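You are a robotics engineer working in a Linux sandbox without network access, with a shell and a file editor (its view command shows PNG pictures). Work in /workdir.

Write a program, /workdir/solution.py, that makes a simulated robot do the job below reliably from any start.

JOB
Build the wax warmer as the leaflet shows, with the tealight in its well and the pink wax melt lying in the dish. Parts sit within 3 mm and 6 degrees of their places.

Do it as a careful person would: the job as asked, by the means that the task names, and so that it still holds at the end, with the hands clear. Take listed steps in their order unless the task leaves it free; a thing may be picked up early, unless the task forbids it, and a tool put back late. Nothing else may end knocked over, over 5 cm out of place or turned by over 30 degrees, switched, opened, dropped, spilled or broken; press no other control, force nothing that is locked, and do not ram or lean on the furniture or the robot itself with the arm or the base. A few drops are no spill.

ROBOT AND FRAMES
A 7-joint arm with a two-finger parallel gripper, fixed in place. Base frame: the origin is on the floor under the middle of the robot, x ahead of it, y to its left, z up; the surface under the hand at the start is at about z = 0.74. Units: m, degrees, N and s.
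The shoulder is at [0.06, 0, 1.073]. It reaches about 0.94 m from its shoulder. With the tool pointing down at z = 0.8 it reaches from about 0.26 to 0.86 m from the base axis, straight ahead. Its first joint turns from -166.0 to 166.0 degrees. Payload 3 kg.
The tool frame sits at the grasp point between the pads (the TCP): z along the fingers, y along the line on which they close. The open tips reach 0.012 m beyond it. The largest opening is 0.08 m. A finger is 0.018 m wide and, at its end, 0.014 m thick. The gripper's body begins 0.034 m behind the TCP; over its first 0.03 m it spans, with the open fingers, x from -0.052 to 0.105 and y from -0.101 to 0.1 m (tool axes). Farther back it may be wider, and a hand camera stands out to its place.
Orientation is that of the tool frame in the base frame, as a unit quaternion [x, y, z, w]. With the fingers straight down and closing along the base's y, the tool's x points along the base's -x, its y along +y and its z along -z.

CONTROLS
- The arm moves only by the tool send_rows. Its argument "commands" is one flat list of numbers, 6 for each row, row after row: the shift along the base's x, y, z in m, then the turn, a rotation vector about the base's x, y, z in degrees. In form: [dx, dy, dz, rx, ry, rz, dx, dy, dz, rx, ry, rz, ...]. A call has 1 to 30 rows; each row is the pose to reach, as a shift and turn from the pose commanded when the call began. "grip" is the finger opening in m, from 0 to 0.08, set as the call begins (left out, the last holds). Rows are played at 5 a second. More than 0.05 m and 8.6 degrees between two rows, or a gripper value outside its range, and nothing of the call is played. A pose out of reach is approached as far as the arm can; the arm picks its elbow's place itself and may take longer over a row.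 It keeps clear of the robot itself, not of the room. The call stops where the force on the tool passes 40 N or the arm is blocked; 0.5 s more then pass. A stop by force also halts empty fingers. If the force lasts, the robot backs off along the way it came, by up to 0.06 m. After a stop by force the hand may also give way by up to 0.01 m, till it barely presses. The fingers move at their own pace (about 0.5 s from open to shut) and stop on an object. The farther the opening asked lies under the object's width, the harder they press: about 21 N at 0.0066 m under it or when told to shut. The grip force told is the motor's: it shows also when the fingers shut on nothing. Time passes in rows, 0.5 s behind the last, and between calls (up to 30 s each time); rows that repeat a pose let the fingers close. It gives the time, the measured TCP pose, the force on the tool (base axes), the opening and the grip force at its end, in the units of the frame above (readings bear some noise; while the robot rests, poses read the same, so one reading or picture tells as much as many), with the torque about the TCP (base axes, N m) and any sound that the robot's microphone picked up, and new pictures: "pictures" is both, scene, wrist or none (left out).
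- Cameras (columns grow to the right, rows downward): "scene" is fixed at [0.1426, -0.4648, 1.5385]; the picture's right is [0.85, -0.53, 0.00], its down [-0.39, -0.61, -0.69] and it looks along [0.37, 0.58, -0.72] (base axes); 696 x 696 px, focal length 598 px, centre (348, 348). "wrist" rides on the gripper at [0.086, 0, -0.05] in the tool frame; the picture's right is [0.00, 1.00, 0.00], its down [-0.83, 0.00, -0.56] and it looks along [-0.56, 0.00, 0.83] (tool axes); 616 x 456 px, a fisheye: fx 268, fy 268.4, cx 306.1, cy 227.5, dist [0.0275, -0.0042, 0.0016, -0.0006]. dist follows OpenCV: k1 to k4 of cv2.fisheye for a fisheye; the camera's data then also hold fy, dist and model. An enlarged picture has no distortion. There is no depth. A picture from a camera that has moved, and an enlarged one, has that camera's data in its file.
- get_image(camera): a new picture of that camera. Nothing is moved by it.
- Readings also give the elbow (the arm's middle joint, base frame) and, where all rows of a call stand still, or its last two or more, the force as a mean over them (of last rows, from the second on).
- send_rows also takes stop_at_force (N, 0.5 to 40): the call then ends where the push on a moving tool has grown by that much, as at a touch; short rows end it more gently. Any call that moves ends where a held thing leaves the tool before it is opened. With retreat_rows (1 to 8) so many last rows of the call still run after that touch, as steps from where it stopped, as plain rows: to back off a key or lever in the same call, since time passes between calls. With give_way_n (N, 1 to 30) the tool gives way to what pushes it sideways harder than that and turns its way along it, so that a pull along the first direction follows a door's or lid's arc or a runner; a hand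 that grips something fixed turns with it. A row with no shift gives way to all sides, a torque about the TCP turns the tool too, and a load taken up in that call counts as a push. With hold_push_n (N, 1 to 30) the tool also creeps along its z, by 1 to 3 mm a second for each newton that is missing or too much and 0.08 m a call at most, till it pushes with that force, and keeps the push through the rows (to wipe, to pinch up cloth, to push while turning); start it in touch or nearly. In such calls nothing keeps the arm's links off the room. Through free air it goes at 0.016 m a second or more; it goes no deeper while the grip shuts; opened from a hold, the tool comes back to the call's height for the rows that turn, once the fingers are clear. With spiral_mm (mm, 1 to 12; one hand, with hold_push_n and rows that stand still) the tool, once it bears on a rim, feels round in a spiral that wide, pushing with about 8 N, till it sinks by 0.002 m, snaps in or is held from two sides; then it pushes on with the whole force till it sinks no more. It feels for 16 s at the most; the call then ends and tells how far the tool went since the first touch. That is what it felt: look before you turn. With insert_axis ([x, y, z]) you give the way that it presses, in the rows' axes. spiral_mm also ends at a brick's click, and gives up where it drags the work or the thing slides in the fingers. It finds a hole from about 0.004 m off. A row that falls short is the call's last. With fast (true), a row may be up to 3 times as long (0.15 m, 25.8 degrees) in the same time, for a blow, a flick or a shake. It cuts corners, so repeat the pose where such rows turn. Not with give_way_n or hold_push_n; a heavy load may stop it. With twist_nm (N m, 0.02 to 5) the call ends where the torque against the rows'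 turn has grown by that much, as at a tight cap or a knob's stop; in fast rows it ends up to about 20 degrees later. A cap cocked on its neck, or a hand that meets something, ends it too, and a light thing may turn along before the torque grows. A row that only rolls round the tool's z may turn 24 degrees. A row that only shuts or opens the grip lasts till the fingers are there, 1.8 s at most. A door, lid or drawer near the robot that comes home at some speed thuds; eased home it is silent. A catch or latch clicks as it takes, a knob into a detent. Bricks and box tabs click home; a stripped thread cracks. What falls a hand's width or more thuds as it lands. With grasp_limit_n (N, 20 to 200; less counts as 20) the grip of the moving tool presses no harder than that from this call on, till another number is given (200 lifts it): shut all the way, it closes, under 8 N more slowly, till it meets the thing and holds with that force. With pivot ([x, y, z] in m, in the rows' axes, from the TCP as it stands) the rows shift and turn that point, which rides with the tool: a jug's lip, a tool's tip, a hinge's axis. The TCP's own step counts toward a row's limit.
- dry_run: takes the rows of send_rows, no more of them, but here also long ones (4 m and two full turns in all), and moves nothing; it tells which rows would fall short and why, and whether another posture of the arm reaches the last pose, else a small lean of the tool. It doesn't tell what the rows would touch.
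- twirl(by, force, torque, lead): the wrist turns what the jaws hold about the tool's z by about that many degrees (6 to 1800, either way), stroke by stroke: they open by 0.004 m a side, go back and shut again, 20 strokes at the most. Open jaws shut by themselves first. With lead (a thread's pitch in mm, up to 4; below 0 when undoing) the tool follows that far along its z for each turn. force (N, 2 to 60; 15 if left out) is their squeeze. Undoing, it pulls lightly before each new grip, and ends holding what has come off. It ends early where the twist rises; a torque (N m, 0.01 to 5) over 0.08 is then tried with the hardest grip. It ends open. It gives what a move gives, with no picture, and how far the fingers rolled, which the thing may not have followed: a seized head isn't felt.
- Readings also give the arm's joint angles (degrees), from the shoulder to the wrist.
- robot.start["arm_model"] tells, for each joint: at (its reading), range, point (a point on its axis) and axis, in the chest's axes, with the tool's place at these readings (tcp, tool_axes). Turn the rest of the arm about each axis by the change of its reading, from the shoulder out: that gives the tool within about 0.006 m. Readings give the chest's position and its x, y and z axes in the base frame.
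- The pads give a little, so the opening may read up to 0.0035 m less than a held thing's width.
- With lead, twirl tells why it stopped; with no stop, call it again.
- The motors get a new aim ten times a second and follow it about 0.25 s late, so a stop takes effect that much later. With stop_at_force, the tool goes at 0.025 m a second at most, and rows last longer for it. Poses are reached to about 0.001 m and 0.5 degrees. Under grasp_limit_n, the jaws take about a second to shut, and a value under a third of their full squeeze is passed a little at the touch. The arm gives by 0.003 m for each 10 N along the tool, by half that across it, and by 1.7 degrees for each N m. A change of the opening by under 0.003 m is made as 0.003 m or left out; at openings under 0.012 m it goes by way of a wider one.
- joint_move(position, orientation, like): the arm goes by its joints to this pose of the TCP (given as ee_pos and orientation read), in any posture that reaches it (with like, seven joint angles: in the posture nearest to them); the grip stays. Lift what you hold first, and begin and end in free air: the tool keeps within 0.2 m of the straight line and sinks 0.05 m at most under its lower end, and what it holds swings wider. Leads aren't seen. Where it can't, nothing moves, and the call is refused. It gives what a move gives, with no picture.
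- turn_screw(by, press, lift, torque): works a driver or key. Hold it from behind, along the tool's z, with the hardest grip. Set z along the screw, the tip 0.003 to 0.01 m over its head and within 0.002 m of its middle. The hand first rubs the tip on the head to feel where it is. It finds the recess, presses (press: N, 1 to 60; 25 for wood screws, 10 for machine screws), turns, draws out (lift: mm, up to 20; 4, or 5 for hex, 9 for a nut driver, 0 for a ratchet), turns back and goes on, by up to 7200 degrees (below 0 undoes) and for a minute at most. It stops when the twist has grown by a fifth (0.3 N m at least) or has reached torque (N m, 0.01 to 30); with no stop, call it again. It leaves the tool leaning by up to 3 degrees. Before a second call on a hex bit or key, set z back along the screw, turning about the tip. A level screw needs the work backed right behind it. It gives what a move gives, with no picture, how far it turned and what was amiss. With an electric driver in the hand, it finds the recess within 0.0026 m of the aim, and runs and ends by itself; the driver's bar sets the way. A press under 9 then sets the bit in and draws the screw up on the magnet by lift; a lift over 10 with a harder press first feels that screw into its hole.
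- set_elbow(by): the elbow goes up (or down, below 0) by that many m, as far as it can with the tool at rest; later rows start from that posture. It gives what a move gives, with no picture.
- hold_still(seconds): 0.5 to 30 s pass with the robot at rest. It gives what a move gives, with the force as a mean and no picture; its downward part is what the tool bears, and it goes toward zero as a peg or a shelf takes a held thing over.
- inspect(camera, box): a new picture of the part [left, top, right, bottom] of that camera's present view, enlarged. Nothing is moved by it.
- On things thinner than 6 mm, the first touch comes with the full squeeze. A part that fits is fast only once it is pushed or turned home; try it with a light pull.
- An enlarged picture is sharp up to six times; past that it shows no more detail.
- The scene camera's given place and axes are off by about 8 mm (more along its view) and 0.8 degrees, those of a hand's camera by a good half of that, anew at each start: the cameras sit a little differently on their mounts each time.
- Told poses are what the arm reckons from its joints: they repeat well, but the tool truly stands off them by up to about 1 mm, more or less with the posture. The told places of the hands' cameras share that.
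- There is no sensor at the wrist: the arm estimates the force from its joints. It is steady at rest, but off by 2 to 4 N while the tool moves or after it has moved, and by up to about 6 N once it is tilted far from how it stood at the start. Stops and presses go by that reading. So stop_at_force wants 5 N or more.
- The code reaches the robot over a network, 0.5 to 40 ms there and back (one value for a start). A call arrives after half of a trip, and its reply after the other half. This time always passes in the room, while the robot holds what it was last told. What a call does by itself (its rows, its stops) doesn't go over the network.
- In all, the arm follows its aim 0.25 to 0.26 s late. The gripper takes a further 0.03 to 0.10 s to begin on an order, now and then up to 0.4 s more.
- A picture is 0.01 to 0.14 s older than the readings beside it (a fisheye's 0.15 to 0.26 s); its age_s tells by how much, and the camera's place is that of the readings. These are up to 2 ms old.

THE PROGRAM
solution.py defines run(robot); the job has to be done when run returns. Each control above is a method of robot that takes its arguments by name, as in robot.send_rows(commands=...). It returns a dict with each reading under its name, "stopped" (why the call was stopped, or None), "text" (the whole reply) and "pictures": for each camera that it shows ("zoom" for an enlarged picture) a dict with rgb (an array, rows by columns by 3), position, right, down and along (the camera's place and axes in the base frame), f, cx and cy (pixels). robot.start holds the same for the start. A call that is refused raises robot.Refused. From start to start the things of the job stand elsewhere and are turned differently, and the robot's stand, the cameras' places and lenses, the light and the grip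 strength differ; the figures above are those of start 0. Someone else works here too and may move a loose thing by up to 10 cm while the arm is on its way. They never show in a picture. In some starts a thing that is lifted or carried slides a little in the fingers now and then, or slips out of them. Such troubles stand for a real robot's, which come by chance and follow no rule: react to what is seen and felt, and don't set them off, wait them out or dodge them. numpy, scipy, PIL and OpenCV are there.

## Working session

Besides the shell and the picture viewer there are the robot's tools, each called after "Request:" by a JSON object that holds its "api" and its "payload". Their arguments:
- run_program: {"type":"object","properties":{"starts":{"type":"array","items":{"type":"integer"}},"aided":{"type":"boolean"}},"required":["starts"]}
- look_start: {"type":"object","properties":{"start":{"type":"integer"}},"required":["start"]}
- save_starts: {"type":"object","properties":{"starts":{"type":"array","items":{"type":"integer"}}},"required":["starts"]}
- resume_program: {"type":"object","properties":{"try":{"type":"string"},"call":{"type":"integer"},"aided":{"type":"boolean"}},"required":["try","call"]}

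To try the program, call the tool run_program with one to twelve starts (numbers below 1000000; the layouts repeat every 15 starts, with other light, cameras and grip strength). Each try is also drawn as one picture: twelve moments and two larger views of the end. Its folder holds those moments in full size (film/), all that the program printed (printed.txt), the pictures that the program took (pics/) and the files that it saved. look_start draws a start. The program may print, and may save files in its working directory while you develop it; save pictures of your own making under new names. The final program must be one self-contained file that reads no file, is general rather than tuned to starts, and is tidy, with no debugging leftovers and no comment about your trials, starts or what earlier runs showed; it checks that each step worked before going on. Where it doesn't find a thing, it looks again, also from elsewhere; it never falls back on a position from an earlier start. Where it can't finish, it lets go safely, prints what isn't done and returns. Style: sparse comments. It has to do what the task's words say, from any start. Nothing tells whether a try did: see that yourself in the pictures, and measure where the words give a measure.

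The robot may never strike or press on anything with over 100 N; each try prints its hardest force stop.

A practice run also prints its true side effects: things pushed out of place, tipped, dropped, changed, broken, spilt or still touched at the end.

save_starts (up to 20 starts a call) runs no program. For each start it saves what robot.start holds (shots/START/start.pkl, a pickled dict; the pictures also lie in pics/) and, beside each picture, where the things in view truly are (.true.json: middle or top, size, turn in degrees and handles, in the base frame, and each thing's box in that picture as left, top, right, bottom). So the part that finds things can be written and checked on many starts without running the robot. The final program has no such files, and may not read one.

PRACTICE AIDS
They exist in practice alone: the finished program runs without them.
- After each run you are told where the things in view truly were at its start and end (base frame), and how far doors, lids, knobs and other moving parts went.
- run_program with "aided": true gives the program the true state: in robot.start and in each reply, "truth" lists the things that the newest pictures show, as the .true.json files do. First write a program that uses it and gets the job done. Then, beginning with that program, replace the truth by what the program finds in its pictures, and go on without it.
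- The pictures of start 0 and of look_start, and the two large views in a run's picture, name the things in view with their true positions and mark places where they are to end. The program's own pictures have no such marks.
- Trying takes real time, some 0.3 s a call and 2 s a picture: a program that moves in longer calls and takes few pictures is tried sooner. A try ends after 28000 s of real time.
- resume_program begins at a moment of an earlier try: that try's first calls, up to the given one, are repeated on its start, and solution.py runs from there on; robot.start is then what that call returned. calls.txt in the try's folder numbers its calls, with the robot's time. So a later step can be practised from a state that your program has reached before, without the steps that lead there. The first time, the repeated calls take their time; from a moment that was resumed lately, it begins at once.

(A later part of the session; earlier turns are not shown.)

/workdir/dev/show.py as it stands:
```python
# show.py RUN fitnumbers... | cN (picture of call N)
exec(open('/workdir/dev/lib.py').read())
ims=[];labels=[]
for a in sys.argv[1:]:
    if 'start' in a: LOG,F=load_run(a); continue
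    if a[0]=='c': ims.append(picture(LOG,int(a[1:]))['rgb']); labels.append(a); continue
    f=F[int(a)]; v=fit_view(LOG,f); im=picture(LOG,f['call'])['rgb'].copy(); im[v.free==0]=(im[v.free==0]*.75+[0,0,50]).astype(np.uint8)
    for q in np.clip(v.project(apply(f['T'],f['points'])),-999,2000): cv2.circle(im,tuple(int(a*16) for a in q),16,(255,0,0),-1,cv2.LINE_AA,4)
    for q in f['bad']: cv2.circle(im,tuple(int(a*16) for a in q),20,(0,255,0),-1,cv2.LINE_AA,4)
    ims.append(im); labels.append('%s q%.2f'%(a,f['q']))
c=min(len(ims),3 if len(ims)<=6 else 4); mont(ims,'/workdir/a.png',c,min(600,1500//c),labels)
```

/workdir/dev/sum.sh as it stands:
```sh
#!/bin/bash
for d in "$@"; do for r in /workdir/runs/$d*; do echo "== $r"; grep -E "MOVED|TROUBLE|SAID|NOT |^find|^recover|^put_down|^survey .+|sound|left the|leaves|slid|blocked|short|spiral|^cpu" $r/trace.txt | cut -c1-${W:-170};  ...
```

Request:
{"api": "run_program", "payload": {"starts": [0,1,2,3,4,5], "aided": true}}

```text
start 0: the program ran to its end; ended at 188 s after 125 calls; force stops 0; side effects: warmer post1 is still touched; picture: runs/009_start0/film.png
truly, at the start (base frame, m): warmer foot middle [0.61, 0.127, 0.751], turned -4.0 degrees; brass post middle [0.613, 0.352, 0.788], turned -92.0 degrees; brass post middle [0.612, 0.307, 0.788], turned -92.0 degrees; brass post middle [0.61, 0.263, 0.788], turned -92.0 degrees; tealight middle [0.399, 0.253, 0.748], turned -8.0 degrees; dish ring middle [0.54, -0.023, 0.755], turned -88.0 degrees; wax dish middle [0.624, -0.266, 0.755], turned -76.0 degrees; wax melt middle [0.711, 0.236, 0.748], turned -39.0 degrees; post holder middle [0.612, 0.307, 0.751], turned -92.0 degrees
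truly, at the end (base frame, m): warmer foot middle [0.608, 0.126, 0.751], turned -3.0 degrees; brass post middle [0.567, 0.105, 0.79], turned -104.0 degrees; brass post middle [0.61, 0.172, 0.789], turned -52.0 degrees; brass post middle [0.647, 0.102, 0.789], turned -114.0 degrees; tealight middle [0.608, 0.127, 0.764], turned -37.0 degrees; dish ring middle [0.54, -0.023, 0.755], turned -88.0 degrees; wax dish middle [0.624, -0.266, 0.755], turned -76.0 degrees; wax melt middle [0.711, 0.236, 0.748], turned -39.0 degrees; ring rest middle [0.54, -0.022, 0.746], turned -108.0 degrees; post holder middle [0.611, 0.308, 0.751], turned -93.0 degrees; leaflet middle [0.867, 0.077, 0.873], turned -93.0 degrees
Trouble the post did not go in

start 1: the program ran to its end; ended at 81 s after 59 calls; force stops 0; side effects: none; picture: runs/009_start1/film.png
truly, at the start (base frame, m): warmer foot middle [0.499, 0.612, 0.751], turned -40.0 degrees; brass post middle [0.31, 0.554, 0.788], turned -24.0 degrees; brass post middle [0.351, 0.536, 0.788], turned -24.0 degrees; brass post middle [0.392, 0.517, 0.788], turned -24.0 degrees; tealight middle [0.281, 0.698, 0.748], turned 176.0 degrees; dish ring middle [0.644, 0.466, 0.755], turned 2.0 degrees; wax dish middle [0.766, 0.358, 0.755], turned 133.0 degrees; wax melt middle [0.256, 0.808, 0.748], turned 23.0 degrees; ring rest middle [0.644, 0.466, 0.746], turned -18.0 degrees; post holder middle [0.351, 0.536, 0.751], turned -24.0 degrees
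truly, at the end (base frame, m): warmer foot middle [0.499, 0.612, 0.751], turned -40.0 degrees; brass post middle [0.31, 0.554, 0.788], turned -24.0 degrees; brass post middle [0.351, 0.536, 0.788], turned -24.0 degrees; brass post middle [0.393, 0.518, 0.789], turned -36.0 degrees; tealight middle [0.499, 0.611, 0.764], turned 146.0 degrees; dish ring middle [0.644, 0.466, 0.755], turned 2.0 degrees; wax melt middle [0.256, 0.808, 0.748], turned 23.0 degrees; post holder middle [0.351, 0.536, 0.751], turned -24.0 degrees; ring rest middle [0.644, 0.466, 0.746], turned -18.0 degrees; leaflet middle [0.779, 0.734, 0.873], turned -43.0 degrees
Trouble it slipped out of the fingers

start 2: the program ran to its end; ended at 201 s after 139 calls; force stops 0; side effects: none; picture: runs/009_start2/film.png
truly, at the start (base frame, m): warmer foot middle [0.319, 0.53, 0.751], turned -140.0 degrees; brass post middle [0.271, 0.796, 0.788], turned -50.0 degrees; brass post middle [0.3, 0.762, 0.788], turned -50.0 degrees; brass post middle [0.328, 0.727, 0.788], turned -50.0 degrees; tealight middle [0.184, 0.727, 0.748], turned 137.0 degrees; dish ring middle [0.5, 0.429, 0.755], turned -24.0 degrees; wax dish middle [0.625, 0.303, 0.755], turned -50.0 degrees; wax melt middle [0.382, 0.662, 0.748], turned -135.0 degrees; ring rest middle [0.5, 0.429, 0.746], turned -44.0 degrees
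truly, at the end (base frame, m): warmer foot middle [0.323, 0.533, 0.751], turned -141.0 degrees; brass post middle [0.277, 0.526, 0.789], turned -103.0 degrees; brass post middle [0.352, 0.497, 0.789], turned -41.0 degrees; brass post middle [0.339, 0.576, 0.789], turned -60.0 degrees; tealight middle [0.323, 0.534, 0.764], turned 128.0 degrees; dish ring middle [0.323, 0.533, 0.827], turned -22.0 degrees; wax dish middle [0.625, 0.303, 0.755], turned -50.0 degrees; wax melt middle [0.382, 0.662, 0.748], turned -135.0 degrees; ring rest middle [0.5, 0.429, 0.746], turned -44.0 degrees
Trouble the dish would not stay in one place

start 3: the program ran to its end; ended at 243 s after 181 calls; force stops 0; side effects: none; picture: runs/009_start3/film.png
truly, at the start (base frame, m): warmer foot middle [0.566, 0.191, 0.751], turned 132.0 degrees; brass post middle [0.527, 0.427, 0.788], turned -123.0 degrees; brass post middle [0.502, 0.389, 0.788], turned -123.0 degrees; brass post middle [0.478, 0.351, 0.788], turned -123.0 degrees; tealight middle [0.681, 0.488, 0.748], turned -67.0 degrees; dish ring middle [0.609, -0.002, 0.755], turned -74.0 degrees; wax dish middle [0.58, -0.191, 0.755], turned 6.0 degrees; wax melt middle [0.651, 0.321, 0.748], turned 22.0 degrees; ring rest middle [0.609, -0.002, 0.746], turned -94.0 degrees; leaflet middle [0.891, 0.164, 0.873], turned -90.0 degrees
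truly, at the end (base frame, m): warmer foot middle [0.567, 0.191, 0.751], turned 132.0 degrees; brass post middle [0.532, 0.161, 0.789], turned -127.0 degrees; brass post middle [0.557, 0.236, 0.789], turned -164.0 degrees; tealight middle [0.567, 0.192, 0.764], turned -25.0 degrees; dish ring middle [0.567, 0.191, 0.827], turned -108.0 degrees; wax dish middle [0.563, 0.19, 0.841], turned 38.0 degrees; wax melt middle [0.566, 0.189, 0.847], turned 22.0 degrees; ring rest middle [0.605, -0.001, 0.746], turned -94.0 degrees; post holder middle [0.5, 0.391, 0.751], turned -124.0 degrees; leaflet middle [0.891, 0.164, 0.873], turned -90.0 degrees

start 4: the program ran to its end; ended at 190 s after 138 calls; force stops 0; side effects: none; picture: runs/009_start4/film.png
truly, at the start (base frame, m): warmer foot middle [0.558, 0.088, 0.751], turned -4.0 degrees; brass post middle [0.685, 0.293, 0.788], turned -81.0 degrees; brass post middle [0.692, 0.248, 0.788], turned -81.0 degrees; brass post middle [0.699, 0.204, 0.788], turned -81.0 degrees; tealight middle [0.699, 0.014, 0.748], turned 11.0 degrees; dish ring middle [0.52, -0.07, 0.755], turned -74.0 degrees; wax dish middle [0.609, -0.322, 0.755], turned 98.0 degrees; wax melt middle [0.511, 0.232, 0.748], turned -165.0 degrees; post holder middle [0.692, 0.248, 0.751], turned -81.0 degrees; ring rest middle [0.52, -0.07, 0.746], turned -94.0 degrees
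truly, at the end (base frame, m): warmer foot middle [0.557, 0.089, 0.751], turned -4.0 degrees; brass post middle [0.516, 0.069, 0.789], turned -89.0 degrees; brass post middle [0.56, 0.135, 0.789], turned -49.0 degrees; brass post middle [0.596, 0.064, 0.789], turned -121.0 degrees; tealight middle [0.557, 0.089, 0.764], turned 22.0 degrees; dish ring middle [0.557, 0.089, 0.827], turned -124.0 degrees; wax dish middle [0.609, -0.322, 0.755], turned 98.0 degrees; wax melt middle [0.511, 0.232, 0.748], turned -165.0 degrees; ring rest middle [0.516, -0.069, 0.746], turned -96.0 degrees; leaflet middle [0.897, 0.02, 0.873], turned -93.0 degrees
Trouble the dish would not stay in one place

start 5: the program ran to its end; ended at 192 s after 137 calls; force stops 0; side effects: none; picture: runs/009_start5/film.png
truly, at the start (base frame, m): warmer foot middle [0.388, 0.668, 0.751], turned -151.0 degrees; brass post middle [0.168, 0.755, 0.788], turned -30.0 degrees; brass post middle [0.207, 0.732, 0.788], turned -30.0 degrees; brass post middle [0.246, 0.709, 0.788], turned -30.0 degrees; tealight middle [0.327, 0.822, 0.748], turned -170.0 degrees; dish ring middle [0.453, 0.476, 0.755], turned -3.0 degrees; wax dish middle [0.564, 0.293, 0.755], turned -102.0 degrees; wax melt middle [0.27, 0.549, 0.748], turned -54.0 degrees; post holder middle [0.207, 0.732, 0.751], turned -30.0 degrees
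truly, at the end (base frame, m): warmer foot middle [0.388, 0.668, 0.751], turned -151.0 degrees; brass post middle [0.411, 0.628, 0.79], turned -11.0 degrees; brass post middle [0.342, 0.669, 0.789], turned -71.0 degrees; brass post middle [0.412, 0.708, 0.789], turned -71.0 degrees; tealight middle [0.388, 0.668, 0.764], turned 110.0 degrees; dish ring middle [0.388, 0.668, 0.827], turned 89.0 degrees; wax dish middle [0.564, 0.293, 0.755], turned -102.0 degrees; wax melt middle [0.27, 0.549, 0.748], turned -54.0 degrees; ring rest middle [0.451, 0.474, 0.746], turned -23.0 degrees
Trouble the dish would not stay in one place
```

```bash
cd /workdir; dev/sum.sh 009; c() { cut -c1-175; }; echo; tail -14 runs/009_start0/trace.txt | c; echo; tail -9 runs/009_start1/trace.txt | c; echo; tail -14 runs/009_start2/trace.txt | c;  echo; sed -n '/^pick dish/,$p' runs/009_start3/trace.txt | c
```

```text
== /workdir/runs/009_start0
  #78 t117 rows3 {'hold_push_n': 8, 'spiral_mm': 3} [653.2 101.1 808.1] F [-0.4 -1.   0.9] w11.8 the tool went since the first touch: [0.003, -0.0005, -0.0155] | stopped 
  #125 t188 rows3 {'hold_push_n': 8, 'spiral_mm': 3} [568.5 104.9 818.7] F [0.  3.1 8.7] w11.4 the tool went since the first touch: [0.0003, -0.0018, -0.0018]
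TROUBLE the post did not go in
SAID Trouble the post did not go in
cpu 19 calls 126
== /workdir/runs/009_start1
  MOVED tealight [0.281, 0.698, 0.748] [0.209, 0.758, 0.748] 176.0 170.0 0
  #59 t81 rows17  [394.2 517.1 897.3] F [0.5 0.3 0.2] w0.0 stopped in row 3: the held thing left the tool
TROUBLE it slipped out of the fingers
SAID Trouble it slipped out of the fingers
cpu 12 calls 60
== /workdir/runs/009_start2
  #38 t72 rows3 {'hold_push_n': 8, 'spiral_mm': 3} [324.5 535.5 775. ] F [-1.7  0.5  7.2] w36.1 the tool went since the first touch: [0.0048, 0.0051, -0.0044]
NOT SEATED
  #59 t103 rows3 {'hold_push_n': 8, 'spiral_mm': 3} [341.6 579.6 806.4] F [ 0.9 -0.3  0.5] w11.9 the tool went since the first touch: [-0.0002, 0.0039, -0.015] | stopped 
TROUBLE the dish would not stay in one place
SAID Trouble the dish would not stay in one place
cpu 16 calls 140
== /workdir/runs/009_start3
  #38 t69 rows3 {'hold_push_n': 8, 'spiral_mm': 3} [567.3 192.7 776.5] F [-1.1  0.5 -0.3] w35.4 the tool went since the first touch: [0.0014, 0.0013, -0.0044] | stopped i
  #99 t148 rows3 {'hold_push_n': 8, 'spiral_mm': 3} [530.9 159.9 814.2] F [ 2.1  0.5 -4.2] w11.6 the tool went since the first touch: [0.0013, 0.0005, -0.0108] | stopped 
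NOT SEATED
  MOVED ring rest [0.609, -0.002, 0.746] [0.605, -0.001, 0.746] -94.0 -94.0 0
  MOVED wax dish [0.567, 0.191, 0.854] [0.568, 0.191, 0.836] 38.0 38.0 0
NOT SEATED
cpu 18 calls 182
== /workdir/runs/009_start4
  #58 t83 rows3 {'hold_push_n': 8, 'spiral_mm': 3} [594.8  61.  809.2] F [2.3 0.8 2.4] w11.9 the tool went since the first touch: [0.002, 0.0, -0.0151] | stopped in row 3
  #79 t113 rows3 {'hold_push_n': 8, 'spiral_mm': 3} [560.4 133.5 808.8] F [2.1 1.2 1.2] w11.9 the tool went since the first touch: [-0.0016, 0.0023, -0.0152] | stopped in
  #100 t142 rows3 {'hold_push_n': 8, 'spiral_mm': 3} [515.6  67.8 808.9] F [1.7 0.1 0.6] w11.9 the tool went since the first touch: [0.0015, 0.0008, -0.015] | stopped in 
  MOVED ring rest [0.52, -0.07, 0.746] [0.516, -0.069, 0.746] -94.0 -96.0 0
TROUBLE the dish would not stay in one place
SAID Trouble the dish would not stay in one place
cpu 16 calls 139
== /workdir/runs/009_start5
  #59 t86 rows3 {'hold_push_n': 8, 'spiral_mm': 3} [412.5 708.4 809.6] F [0.4 0.8 0. ] w12.0 the tool went since the first touch: [0.0011, 0.0015, -0.015] | stopped in ro
TROUBLE the dish would not stay in one place
SAID Trouble the dish would not stay in one place
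cpu 16 calls 138

    fit36 @115 fit foot zoom q0.88 n45 [610.8 127.4 739.9] lean 0.1 yaw -34 d[-0.3  0.7 -0.3] ERR[ 0.8  0.4 -0.1] tilt0
    fit37 @116 measure_load post zoom q0.82 n100 [569.1 106.9 776.1] lean 1.8 yaw 67 inhand d[-1.2 -0.7  2. ] r[-0.1  1.3 -0.2] ERR[3.4 1.2 9.5] tilt0
  #117 t166 rows9  [566.4 107.2 856.9] F [ 0.7 -1.2  0.8] w11.4 
    fit38 @118 fit foot zoom q0.88 n60 [611.4 126.9 740.3] lean 0.1 yaw -35 d[ 0.6 -0.5  0.4] ERR[ 1.4 -0.1  0.3] tilt0
    fit39 @119 measure_load post zoom q0.83 n101 [568.5 107.8 791.4] lean 0.7 yaw 67 inhand d[-0.9 -0.4  3. ] r[-0.   1.8 -0.2] ERR[3.  0.8 8.8] tilt1
  #120 t168 rows7  [567.3 106.5 836.3] F [ 2.  -1.2 -0.3] w11.4 
    fit40 @121 fit foot zoom q0.90 n47 [611.1 127.2 740.2] lean 0.1 yaw -35 d[-0.3  0.3 -0.1] ERR[1.1 0.2 0.2] tilt0
    fit41 @122 measure_load post zoom q0.81 n98 [571.1 107.9 772.1] lean 1.3 yaw 67 inhand d[-2.  -0.   1.7] r[-0.   0.4 -0.1] ERR[3.2 0.5 9.6] tilt2
  #123 t170 rows3  [567.5 106.5 831.2] F [ 1.7 -0.1 -1. ] w11.4 
  #124 t171 rows5 {'stop_at_force': 7.0} [567.6 107.1 821.3] F [ 2.  -0.5 -0.2] w11.4 stopped in row 4: force
  #125 t188 rows3 {'hold_push_n': 8, 'spiral_mm': 3} [568.5 104.9 818.7] F [0.  3.1 8.7] w11.4 the tool went since the first touch: [0.0003, -0.0018, -0.0018]
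TROUBLE the post did not go in
SAID Trouble the post did not go in
cpu 19 calls 126

  #55 t74 rows3  [393.6 517.4 852.8] F [1.2 1.  1.2] w33.9 
  #56 t77 rows7 {'stop_at_force': 7.0} [394.  516.7 809.6] F [0.7 1.4 1.3] w33.9 
  #57 t78 rows4 {'grip': 0.0} [393.9 516.7 809.7] F [0.5 1.3 1.5] w12.1 
  #58 t80 rows8  [394.  517.  834.2] F [ 1.3  2.3 -0.4] w12.1 
place post1
  #59 t81 rows17  [394.2 517.1 897.3] F [0.5 0.3 0.2] w0.0 stopped in row 3: the held thing left the tool
TROUBLE it slipped out of the fingers
SAID Trouble it slipped out of the fingers
cpu 12 calls 60

    fit46 @129 fit dish zoom q0.95 n140 [624.4 302.9 740.1] lean 0.0 yaw -10 d[-6.  -4.4  0.1] ERR[-0.6 -0.1 -0.4] tilt0
  #130 t195 rows4  [611.9 265.8 847.2] F [ 1.5  0.  -1.7] w24.2 
    fit47 @131 fit dish zoom q0.96 n141 [624.3 302.9 740. ] lean 0.0 yaw -12 d[-0.1 -0.  -0.1] ERR[-0.7 -0.1 -0.5] tilt0
  #132 t196 rows4  [618.7 263.8 847. ] F [1.9 0.  0.4] w24.2 
    fit48 @133 fit dish zoom q0.95 n139 [624.3 302.9 739.9] lean 0.0 yaw -13 d[ 0.   0.  -0.1] ERR[-0.7 -0.1 -0.6] tilt0
  #134 t198 rows4  [612.  265.6 847.3] F [ 0.9  0.  -0.1] w24.2 
    fit49 @135 fit dish zoom q0.96 n141 [624.3 303.  739.9] lean 0.0 yaw -14 d[0. 0. 0.] ERR[-0.7 -0.  -0.6] tilt0
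  #136 t199 rows4  [618.6 263.9 847.4] F [1.2 1.2 0. ] w24.2 
    fit50 @137 fit dish zoom q0.95 n140 [624.5 303.3 739.9] lean 0.0 yaw -14 d[ 0.2  0.3 -0. ] ERR[-0.5  0.3 -0.6] tilt0
  #138 t201 rows4  [612.1 266.1 846.7] F [ 2.1  0.6 -0.4] w24.2 
    fit51 @139 fit dish zoom q0.96 n141 [624.1 303.  739.9] lean 0.1 yaw -14 d[-0.4 -0.2 -0.1] ERR[-0.8  0.  -0.6] tilt0
TROUBLE the dish would not stay in one place
SAID Trouble the dish would not stay in one place
cpu 16 calls 140

pick dish
  #130 t185 rows2 {'grip': 0.024} [601.3 163.8 876.3] F [-0.4 -0.1 -1.4] w24.4 
  #131 t188 rows14  [ 580.4 -232.5  849. ] F [ 0.6 -0.4 -0.7] w24.4 
    fit50 @132 fit dish zoom q0.29 n43 [ 581.  -193.4  740. ] lean 0.0 yaw -2 d[-12.1   1.2  -0. ] ERR[ 1.  -2.4 -0.5] tilt0
    fit51 @133 fit dish wide q0.89 n132 [ 578.1 -190.8  739.9] lean 0.0 yaw -3 d[-6.3 -1.5 -0.1] ERR[-1.9  0.2 -0.6] tilt0
    fit52 @134 fit dish zoom q0.89 n131 [ 578.3 -190.7  740. ] lean 0.0 yaw -2 d[0.3 0.1 0.1] ERR[-1.7  0.3 -0.5] tilt0
  #135 t190 rows4  [ 559.  -225.7  848.9] F [-0.5  0.2 -0.2] w24.4 
    fit53 @136 fit dish zoom q0.89 n131 [ 578.3 -190.5  740. ] lean 0.1 yaw -3 d[-0.   0.3 -0. ] ERR[-1.7  0.5 -0.5] tilt0
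  #137 t191 rows4  [ 553.5 -221.2  848.8] F [-0.7 -0.7 -0.6] w24.4 
    fit54 @138 fit dish zoom q0.91 n134 [ 578.  -190.3  740.1] lean 0.1 yaw -3 d[-0.3  0.2  0.1] ERR[-2.   0.7 -0.4] tilt0
  #139 t193 rows4  [ 548.6 -215.7  849.2] F [-0.9  0.8  0. ] w24.4 
    fit55 @140 fit dish zoom q0.95 n140 [ 578.2 -190.4  740. ] lean 0.1 yaw -1 d[ 0.2 -0.1 -0.1] ERR[-1.8  0.6 -0.5] tilt0
  #141 t195 rows7  [ 548.6 -215.7  796.8] F [ 0.4 -0.2  0.2] w24.4 
    fit56 @142 fit dish zoom q0.92 n121 [ 577.8 -190.2  739.8] lean 0.1 yaw 2 d[-0.4  0.2 -0.2] ERR[-2.2  0.8 -0.7] tilt0
  #143 t196 rows3  [ 548.6 -215.7  796.9] F [ 0.2 -0.3  0.3] w24.4 
  #144 t198 rows5 {'stop_at_force': 7.0} [ 548.7 -216.2  769. ] F [-0.2  0.8  1. ] w24.4 
  #145 t199 rows4 {'grip': 0.0} [ 548.7 -216.2  769.3] F [0.1 0.6 1.8] w4.9 
  #146 t202 rows8  [ 548.9 -216.2  793.9] F [ 0.1  0.3 -2. ] w4.9 
place dish
  #147 t206 rows20  [559.7 153.2 889.2] F [-0.3  0.3 -1. ] w4.9 
    fit57 @148 fit ring zoom q0.96 n107 [565.7 191.9 823.9] lean 0.0 yaw -18 d[ 0.  -0.1 -0.2] ERR[-1.3  0.9 -0.1] tilt0
    fit58 @149 measure_load dish wide q0.87 n90 [563.9 192.1 859.7] lean 0.9 yaw 43 inhand d[ 1.8 -0.5  1.6] r[ 0.4  0.8 -0.7] ERR[-2.   0.3 -0.8] tilt1
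  #150 t208 rows4  [554.3 154.  890.1] F [ 0.1 -0.2 -0.4] w4.9 
    fit59 @151 fit ring zoom q0.97 n111 [565.7 191.7 823.8] lean 0.0 yaw -18 d[ 0.  -0.2 -0.1] ERR[-1.3  0.7 -0.2] tilt0
    fit60 @152 measure_load dish wide q0.81 n84 [566.1 191.5 860.9] lean 0.7 yaw 32 inhand d[ 1.5 -0.6  1.6] r[ 0.6  0.5 -0.5] ERR[-1.1  0.7 -0.6] tilt1
  #153 t210 rows7  [554.4 153.7 868.3] F [-0.2 -0.5 -1.2] w4.9 
    fit61 @154 fit ring zoom q0.94 n78 [565.9 191.9 824. ] lean 0.1 yaw -18 d[0.2 0.2 0.2] ERR[-1.1  0.9 -0. ] tilt0
    fit62 @155 measure_load dish wide q0.91 n94 [565.4 191.4 839.9] lean 0.6 yaw 32 inhand d[ 2.  -0.6  0.9] r[ 1.   0.8 -0.7] ERR[-1.5  0.5  0.4] tilt1
  #156 t211 rows3  [554.6 153.9 863. ] F [ 0.2  0.  -1.5] w4.9 
  #157 t212 rows4 {'stop_at_force': 7.0} [555.2 153.9 850.4] F [-1.1  0.4  3.2] w4.9 
  #158 t214 rows2 {'grip': 0.016} [555.3 153.8 850.5] F [ 0.   0.1 -1.2] w15.7 
  #159 t216 rows8  [554.6 153.9 896.7] F [-0.7 -0.8 -1.1] w15.7 
seated dish
  MOVED wax dish [0.567, 0.191, 0.854] [0.568, 0.191, 0.836] 38.0 38.0 0
    fit63 @160 seated dish zoom q0.99 n144 [565.9 191.8 820.7] lean 0.5 yaw -18 d[-0.  -0.1 -1.2] ERR[-2.   0.9 -0.8] tilt0
pick melt
  #161 t218 rows2 {'grip': 0.056} [554.7 153.7 897. ] F [-0.9 -0.8 -0.5] w55.7 
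  #162 t220 rows11  [652.9 321.9 839. ] F [0.  0.4 0.9] w55.7 
    fit64 @163 fit melt zoom q0.73 n99 [650.3 321.7 740.1] lean 0.0 yaw 9 d[-1.9 -0.6  0.1] ERR[-0.7  0.7  0.6] tilt0
  #164 t223 rows8  [650.6 321.6 777.9] F [-0.6  1.8  0.7] w55.7 
    fit65 @165 fit melt zoom q0.72 n98 [650.4 321.5 740.2] lean 0.0 yaw 14 d[ 0.1 -0.2  0.1] ERR[-0.6  0.5  0.7] tilt0
  #166 t224 rows3  [650.6 321.6 778. ] F [-0.5  1.7  0.7] w55.7 
  #167 t225 rows4 {'stop_at_force': 7.0} [651.  321.6 759.3] F [-0.1  1.1 -1. ] w55.7 
  #168 t227 rows4 {'grip': 0.0} [650.9 321.7 759.3] F [ 0.   1.1 -1.1] w33.1 
  #169 t229 rows8  [650.4 321.5 784.7] F [-0.4  0.8 -1.7] w33.1 
place melt
  #170 t232 rows13  [566.1 191.8 900.1] F [-0.3 -0.2 -0.4] w33.1 
    fit66 @171 fit dish zoom q0.93 n111 [565.5 191.7 821.9] lean 0.0 yaw -17 d[-0.4 -0.2 -0.1] ERR[-2.5  0.7  0.4] tilt0
    fit67 @172 measure_load melt zoom q0.91 n83 [564.5 192.5 881.5] lean 3.0 yaw 15 inhand d[1.4 1.2 0.7] r[-0.5  3.3 -0.6] ERR[-1.1  0.6  1. ] tilt0
  #173 t234 rows7  [566.7 190.7 879.1] F [0.4 0.8 0. ] w33.1 
    fit68 @174 fit dish zoom q1.00 n96 [565.5 191.4 821.7] lean 0.0 yaw -23 d[-0.1 -0.3 -0.2] ERR[-2.5  0.4  0.2] tilt0
    fit69 @175 measure_load melt zoom q0.88 n82 [566.6 191.8 859.8] lean 0.7 yaw 15 inhand d[0.8 1.3 1.3] r[-0.3  2.6 -0.4] ERR[-0.5  0.8  0.3] tilt3
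  #176 t236 rows3  [566.  189.9 875.1] F [0.1 1.  0.3] w33.1 
  #177 t237 rows5 {'stop_at_force': 7.0} [566.5 190.3 852.9] F [-0.4  0.9 -0.6] w33.1 stopped in row 5: force
  #178 t238 rows2 {'grip': 0.039} [566.5 190.3 853. ] F [-0.3  1.3 -0.6] w38.6 
  #179 t240 rows7  [565.8 189.9 894.7] F [-0.7  0.3 -0.5] w38.9 
seated melt
    fit70 @180 seated melt zoom q0.76 n103 [569.  193.4 832.6] lean 0.0 yaw -37 d[ 3.5  2.  -0.1] ERR[ 3.   4.4 -5.9] tilt11
NOT SEATED
  #181 t243 rows8  [565.4 190.5 974.5] F [-0.3  1.5 -1.1] w38.9 
cpu 18 calls 182
```

```bash
cd /workdir; c() { cut -c1-175; }; sed -n '/^place tealight/,/^pick post1/p' runs/009_start2/trace.txt | c; echo;  sed -n '/^place post3/,/^pick ring/p' runs/009_start3/trace.txt | c; echo; grep -h "measure_load post" runs/009_start0/trace.txt | c; grep -h "measure_load tea" runs/009_start[01345]/trace.txt | c; python3 dev/show.py 009_start2 10 12 14 009_start0 33 37 41
```

```text
place tealight
  #30 t51 rows17  [319.9 530.2 812.4] F [ 0.4 -0.3 -0.3] w36.1 
    fit9 @31 fit foot zoom q0.98 n135 [319.4 530.7 740. ] lean 0.0 yaw -50 d[-0. -0. -0.] ERR[0.4 0.7 0. ] tilt0
    fit10 @32 measure_load tealight zoom q0.99 n74 [320.7 532.3 791.8] lean 2.6 yaw 3 inhand d[-2.2  0.4  0.8] r[ 0.5 -2.3  0. ] ERR[ 1.5  3.1 -1.2] tilt0
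  #33 t53 rows7  [319.4 529.2 790.4] F [ 0.8  0.2 -1. ] w36.1 
    fit11 @34 fit foot zoom q0.98 n125 [319.5 531.  740.1] lean 0.0 yaw -50 d[0.1 0.3 0.1] ERR[0.5 1.  0.1] tilt0
    fit12 @35 measure_load tealight zoom q0.99 n74 [319.7 530.8 770.3] lean 0.1 yaw 3 inhand d[-2.4  0.4  0.2] r[ 0.5 -2.4  0. ] ERR[ 1.7  2.8 -0.7] tilt2
  #36 t54 rows3  [319.4 529.3 786.1] F [ 0.3  2.1 -0.3] w36.1 
  #37 t55 rows2 {'stop_at_force': 7.0} [319.6 529.1 780.4] F [-0.5  0.4 -0.4] w36.1 stopped in row 2: force
  #38 t72 rows3 {'hold_push_n': 8, 'spiral_mm': 3} [324.5 535.5 775. ] F [-1.7  0.5  7.2] w36.1 the tool went since the first touch: [0.0048, 0.0051, -0.0044]
  #39 t74 rows2 {'grip': 0.048} [324.6 535.3 775.1] F [ 0.8  1.  -0.8] w48.0 
  #40 t76 rows7  [325.3 533.4 814.8] F [ 0.3  0.4 -0.8] w48.0 
seated tealight
    fit13 @41 seated tealight zoom q0.99 n71 [323.9 534.6 756.1] lean 0.0 yaw -53 d[4.3 3.6 0. ] ERR[0.9 0.6 0.1] tilt0
NOT SEATED
pick post1

place post3
  #91 t141 rows18  [531.7 161.9 855.1] F [ 0.   0.2 -0.9] w11.6 
    fit30 @92 fit foot zoom q0.85 n58 [565.5 192.  740.2] lean 0.1 yaw -18 d[-0.4  0.2 -0. ] ERR[-1.4  1.   0.2] tilt0
    fit31 @93 measure_load post zoom q0.96 n122 [531.  163.1 790.7] lean 2.4 yaw 45 inhand d[-0.6  1.2  2.3] r[-0.1  2.   0.6] ERR[ 1.5  3.  -0.9] tilt0
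  #94 t142 rows6  [530.1 159.2 835.7] F [ 0.8 -0.2 -1.1] w11.6 
    fit32 @95 fit foot zoom q0.81 n43 [565.7 192.1 740.1] lean 0.1 yaw -18 d[ 0.2  0.  -0.1] ERR[-1.2  1.1  0.1] tilt0
    fit33 @96 measure_load post zoom q0.98 n125 [531.3 161.7 771.1] lean 1.0 yaw 45 inhand d[-0.6  1.4  2.5] r[-0.2  2.7  0.6] ERR[ 2.   3.1 -1.4] tilt2
  #97 t144 rows3  [529.4 159.  831.4] F [ 0.9  0.7 -0.6] w11.6 
  #98 t145 rows5 {'stop_at_force': 7.0} [529.6 159.  825.2] F [0.6 0.1 0.7] w11.6 stopped in row 3: force
  #99 t148 rows3 {'hold_push_n': 8, 'spiral_mm': 3} [530.9 159.9 814.2] F [ 2.1  0.5 -4.2] w11.6 the tool went since the first touch: [0.0013, 0.0005, -0.0108] | stopped in ro
  #100 t150 rows2 {'grip': 0.03} [530.9 159.9 814.2] F [0.6 0.3 0.5] w29.6 
  #101 t152 rows8  [531.3 159.9 878.5] F [ 0.  -0.3 -0.2] w29.6 
seated post3
    fit34 @102 seated post zoom q0.99 n160 [531.8 162.  744.3] lean 1.4 yaw -0 d[ 0.3  0.6 -2.9] ERR[ 0.6  1.6 -2.2] tilt0
NOT SEATED
pick ring

    fit21 @72 measure_load post zoom q0.98 n122 [647.3 101.3 791.8] lean 0.8 yaw 58 inhand d[ 2.  -0.2 -0.1] r[ 0.   0.8 -0.1] ERR[ 2.9  0.4 -0.7] tilt0
    fit23 @75 measure_load post zoom q0.95 n119 [648.6 101.4 769.9] lean 0.2 yaw 58 inhand d[ 1.9 -0.3  0.3] r[ 0.   0.9 -0.1] ERR[ 2.7  0.4 -0.6] tilt1
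    fit28 @93 measure_load post zoom q0.93 n145 [616.4 172.9 792.1] lean 0.7 yaw 127 inhand d[-0.4 -1.9  0.1] r[-0.2  0.6 -0.2] ERR[ 1.8  2.3 -0.4] tilt0
    fit30 @96 measure_load post zoom q0.95 n124 [614.7 172.4 770. ] lean 0.9 yaw 127 inhand d[-0.3 -1.  -0.1] r[-0.2  1.3 -0.3] ERR[ 2.   1.9 -0.5] tilt1
    fit35 @113 measure_load post zoom q0.84 n106 [572.4 107.  784.7] lean 0.2 yaw 67 inhand d[-2.  -0.8  7.4] r[ 0.1 -0.3 -0.2] ERR[2.3 0.1 4.2] tilt0
    fit37 @116 measure_load post zoom q0.82 n100 [569.1 106.9 776.1] lean 1.8 yaw 67 inhand d[-1.2 -0.7  2. ] r[-0.1  1.3 -0.2] ERR[3.4 1.2 9.5] tilt0
    fit39 @119 measure_load post zoom q0.83 n101 [568.5 107.8 791.4] lean 0.7 yaw 67 inhand d[-0.9 -0.4  3. ] r[-0.   1.8 -0.2] ERR[3.  0.8 8.8] tilt1
    fit41 @122 measure_load post zoom q0.81 n98 [571.1 107.9 772.1] lean 1.3 yaw 67 inhand d[-2.  -0.   1.7] r[-0.   0.4 -0.1] ERR[3.2 0.5 9.6] tilt2
    fit14 @52 measure_load tealight zoom q0.87 n66 [611.4 128.3 792.4] lean 1.1 yaw -30 inhand d[-0.3  0.1  0.1] r[-1.1 -0.1 -0.1] ERR[1.3 0.1 0.3] tilt0
    fit16 @55 measure_load tealight zoom q0.96 n73 [612.  127.7 769.7] lean 2.9 yaw -30 inhand d[-1.  -0.3  0.4] r[ 0.3 -2.4  0. ] ERR[ 2.6 -0.2 -0.3] tilt1
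    fit15 @41 measure_load tealight zoom q0.96 n71 [501.8 612.1 791.7] lean 1.2 yaw -12 inhand d[-0.6 -0.6  0.9] r[ 0.1 -1.2  0. ] ERR[ 2.7  2.  -0.3] tilt0
    fit17 @44 measure_load tealight zoom q0.97 n72 [500.8 611.6 769.8] lean 0.1 yaw -12 inhand d[-0.5 -0.5  1.2] r[ 0.1 -1.  -0. ] ERR[ 1.8  1.6 -0.2] tilt1
    fit10 @32 measure_load tealight zoom q0.95 n71 [564.3 194.4 791.1] lean 1.7 yaw 36 inhand d[-2.1  1.   1. ] r[-0.2 -1.5  0. ] ERR[-0.6  3.2  0.1] tilt0
    fit12 @35 measure_load tealight zoom q0.99 n74 [565.2 191.8 770.7] lean 0.1 yaw 36 inhand d[-2.   0.8  0.9] r[-0.1 -1.3  0. ] ERR[-0.8  2.8 -0.3] tilt1
    fit10 @32 measure_load tealight zoom q0.95 n71 [557.8  86.3 790.8] lean 1.6 yaw 15 inhand d[-1.4 -0.8  1.1] r[ 0.1 -1.5 -0. ] ERR[ 1.6 -0.7 -0.2] tilt0
    fit12 @35 measure_load tealight zoom q0.96 n71 [557.1  87.3 770.7] lean 0.1 yaw 15 inhand d[-0.9 -0.6  1.1] r[ 0.  -1.5 -0. ] ERR[ 1.1 -0.7 -0.3] tilt2
    fit10 @31 measure_load tealight zoom q0.96 n72 [387.5 670.1 791.1] lean 0.6 yaw -76 inhand d[-1.6 -0.6 -0. ] r[-0.2 -0.4 -0.1] ERR[-0.4  1.1 -0.9] tilt0
    fit12 @34 measure_load tealight zoom q0.97 n73 [388.1 668.6 770.1] lean 0.4 yaw -76 inhand d[-1.3 -0.7 -0. ] r[-0.1 -0.5 -0. ] ERR[ 0.1  0.5 -0.9] tilt0
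```

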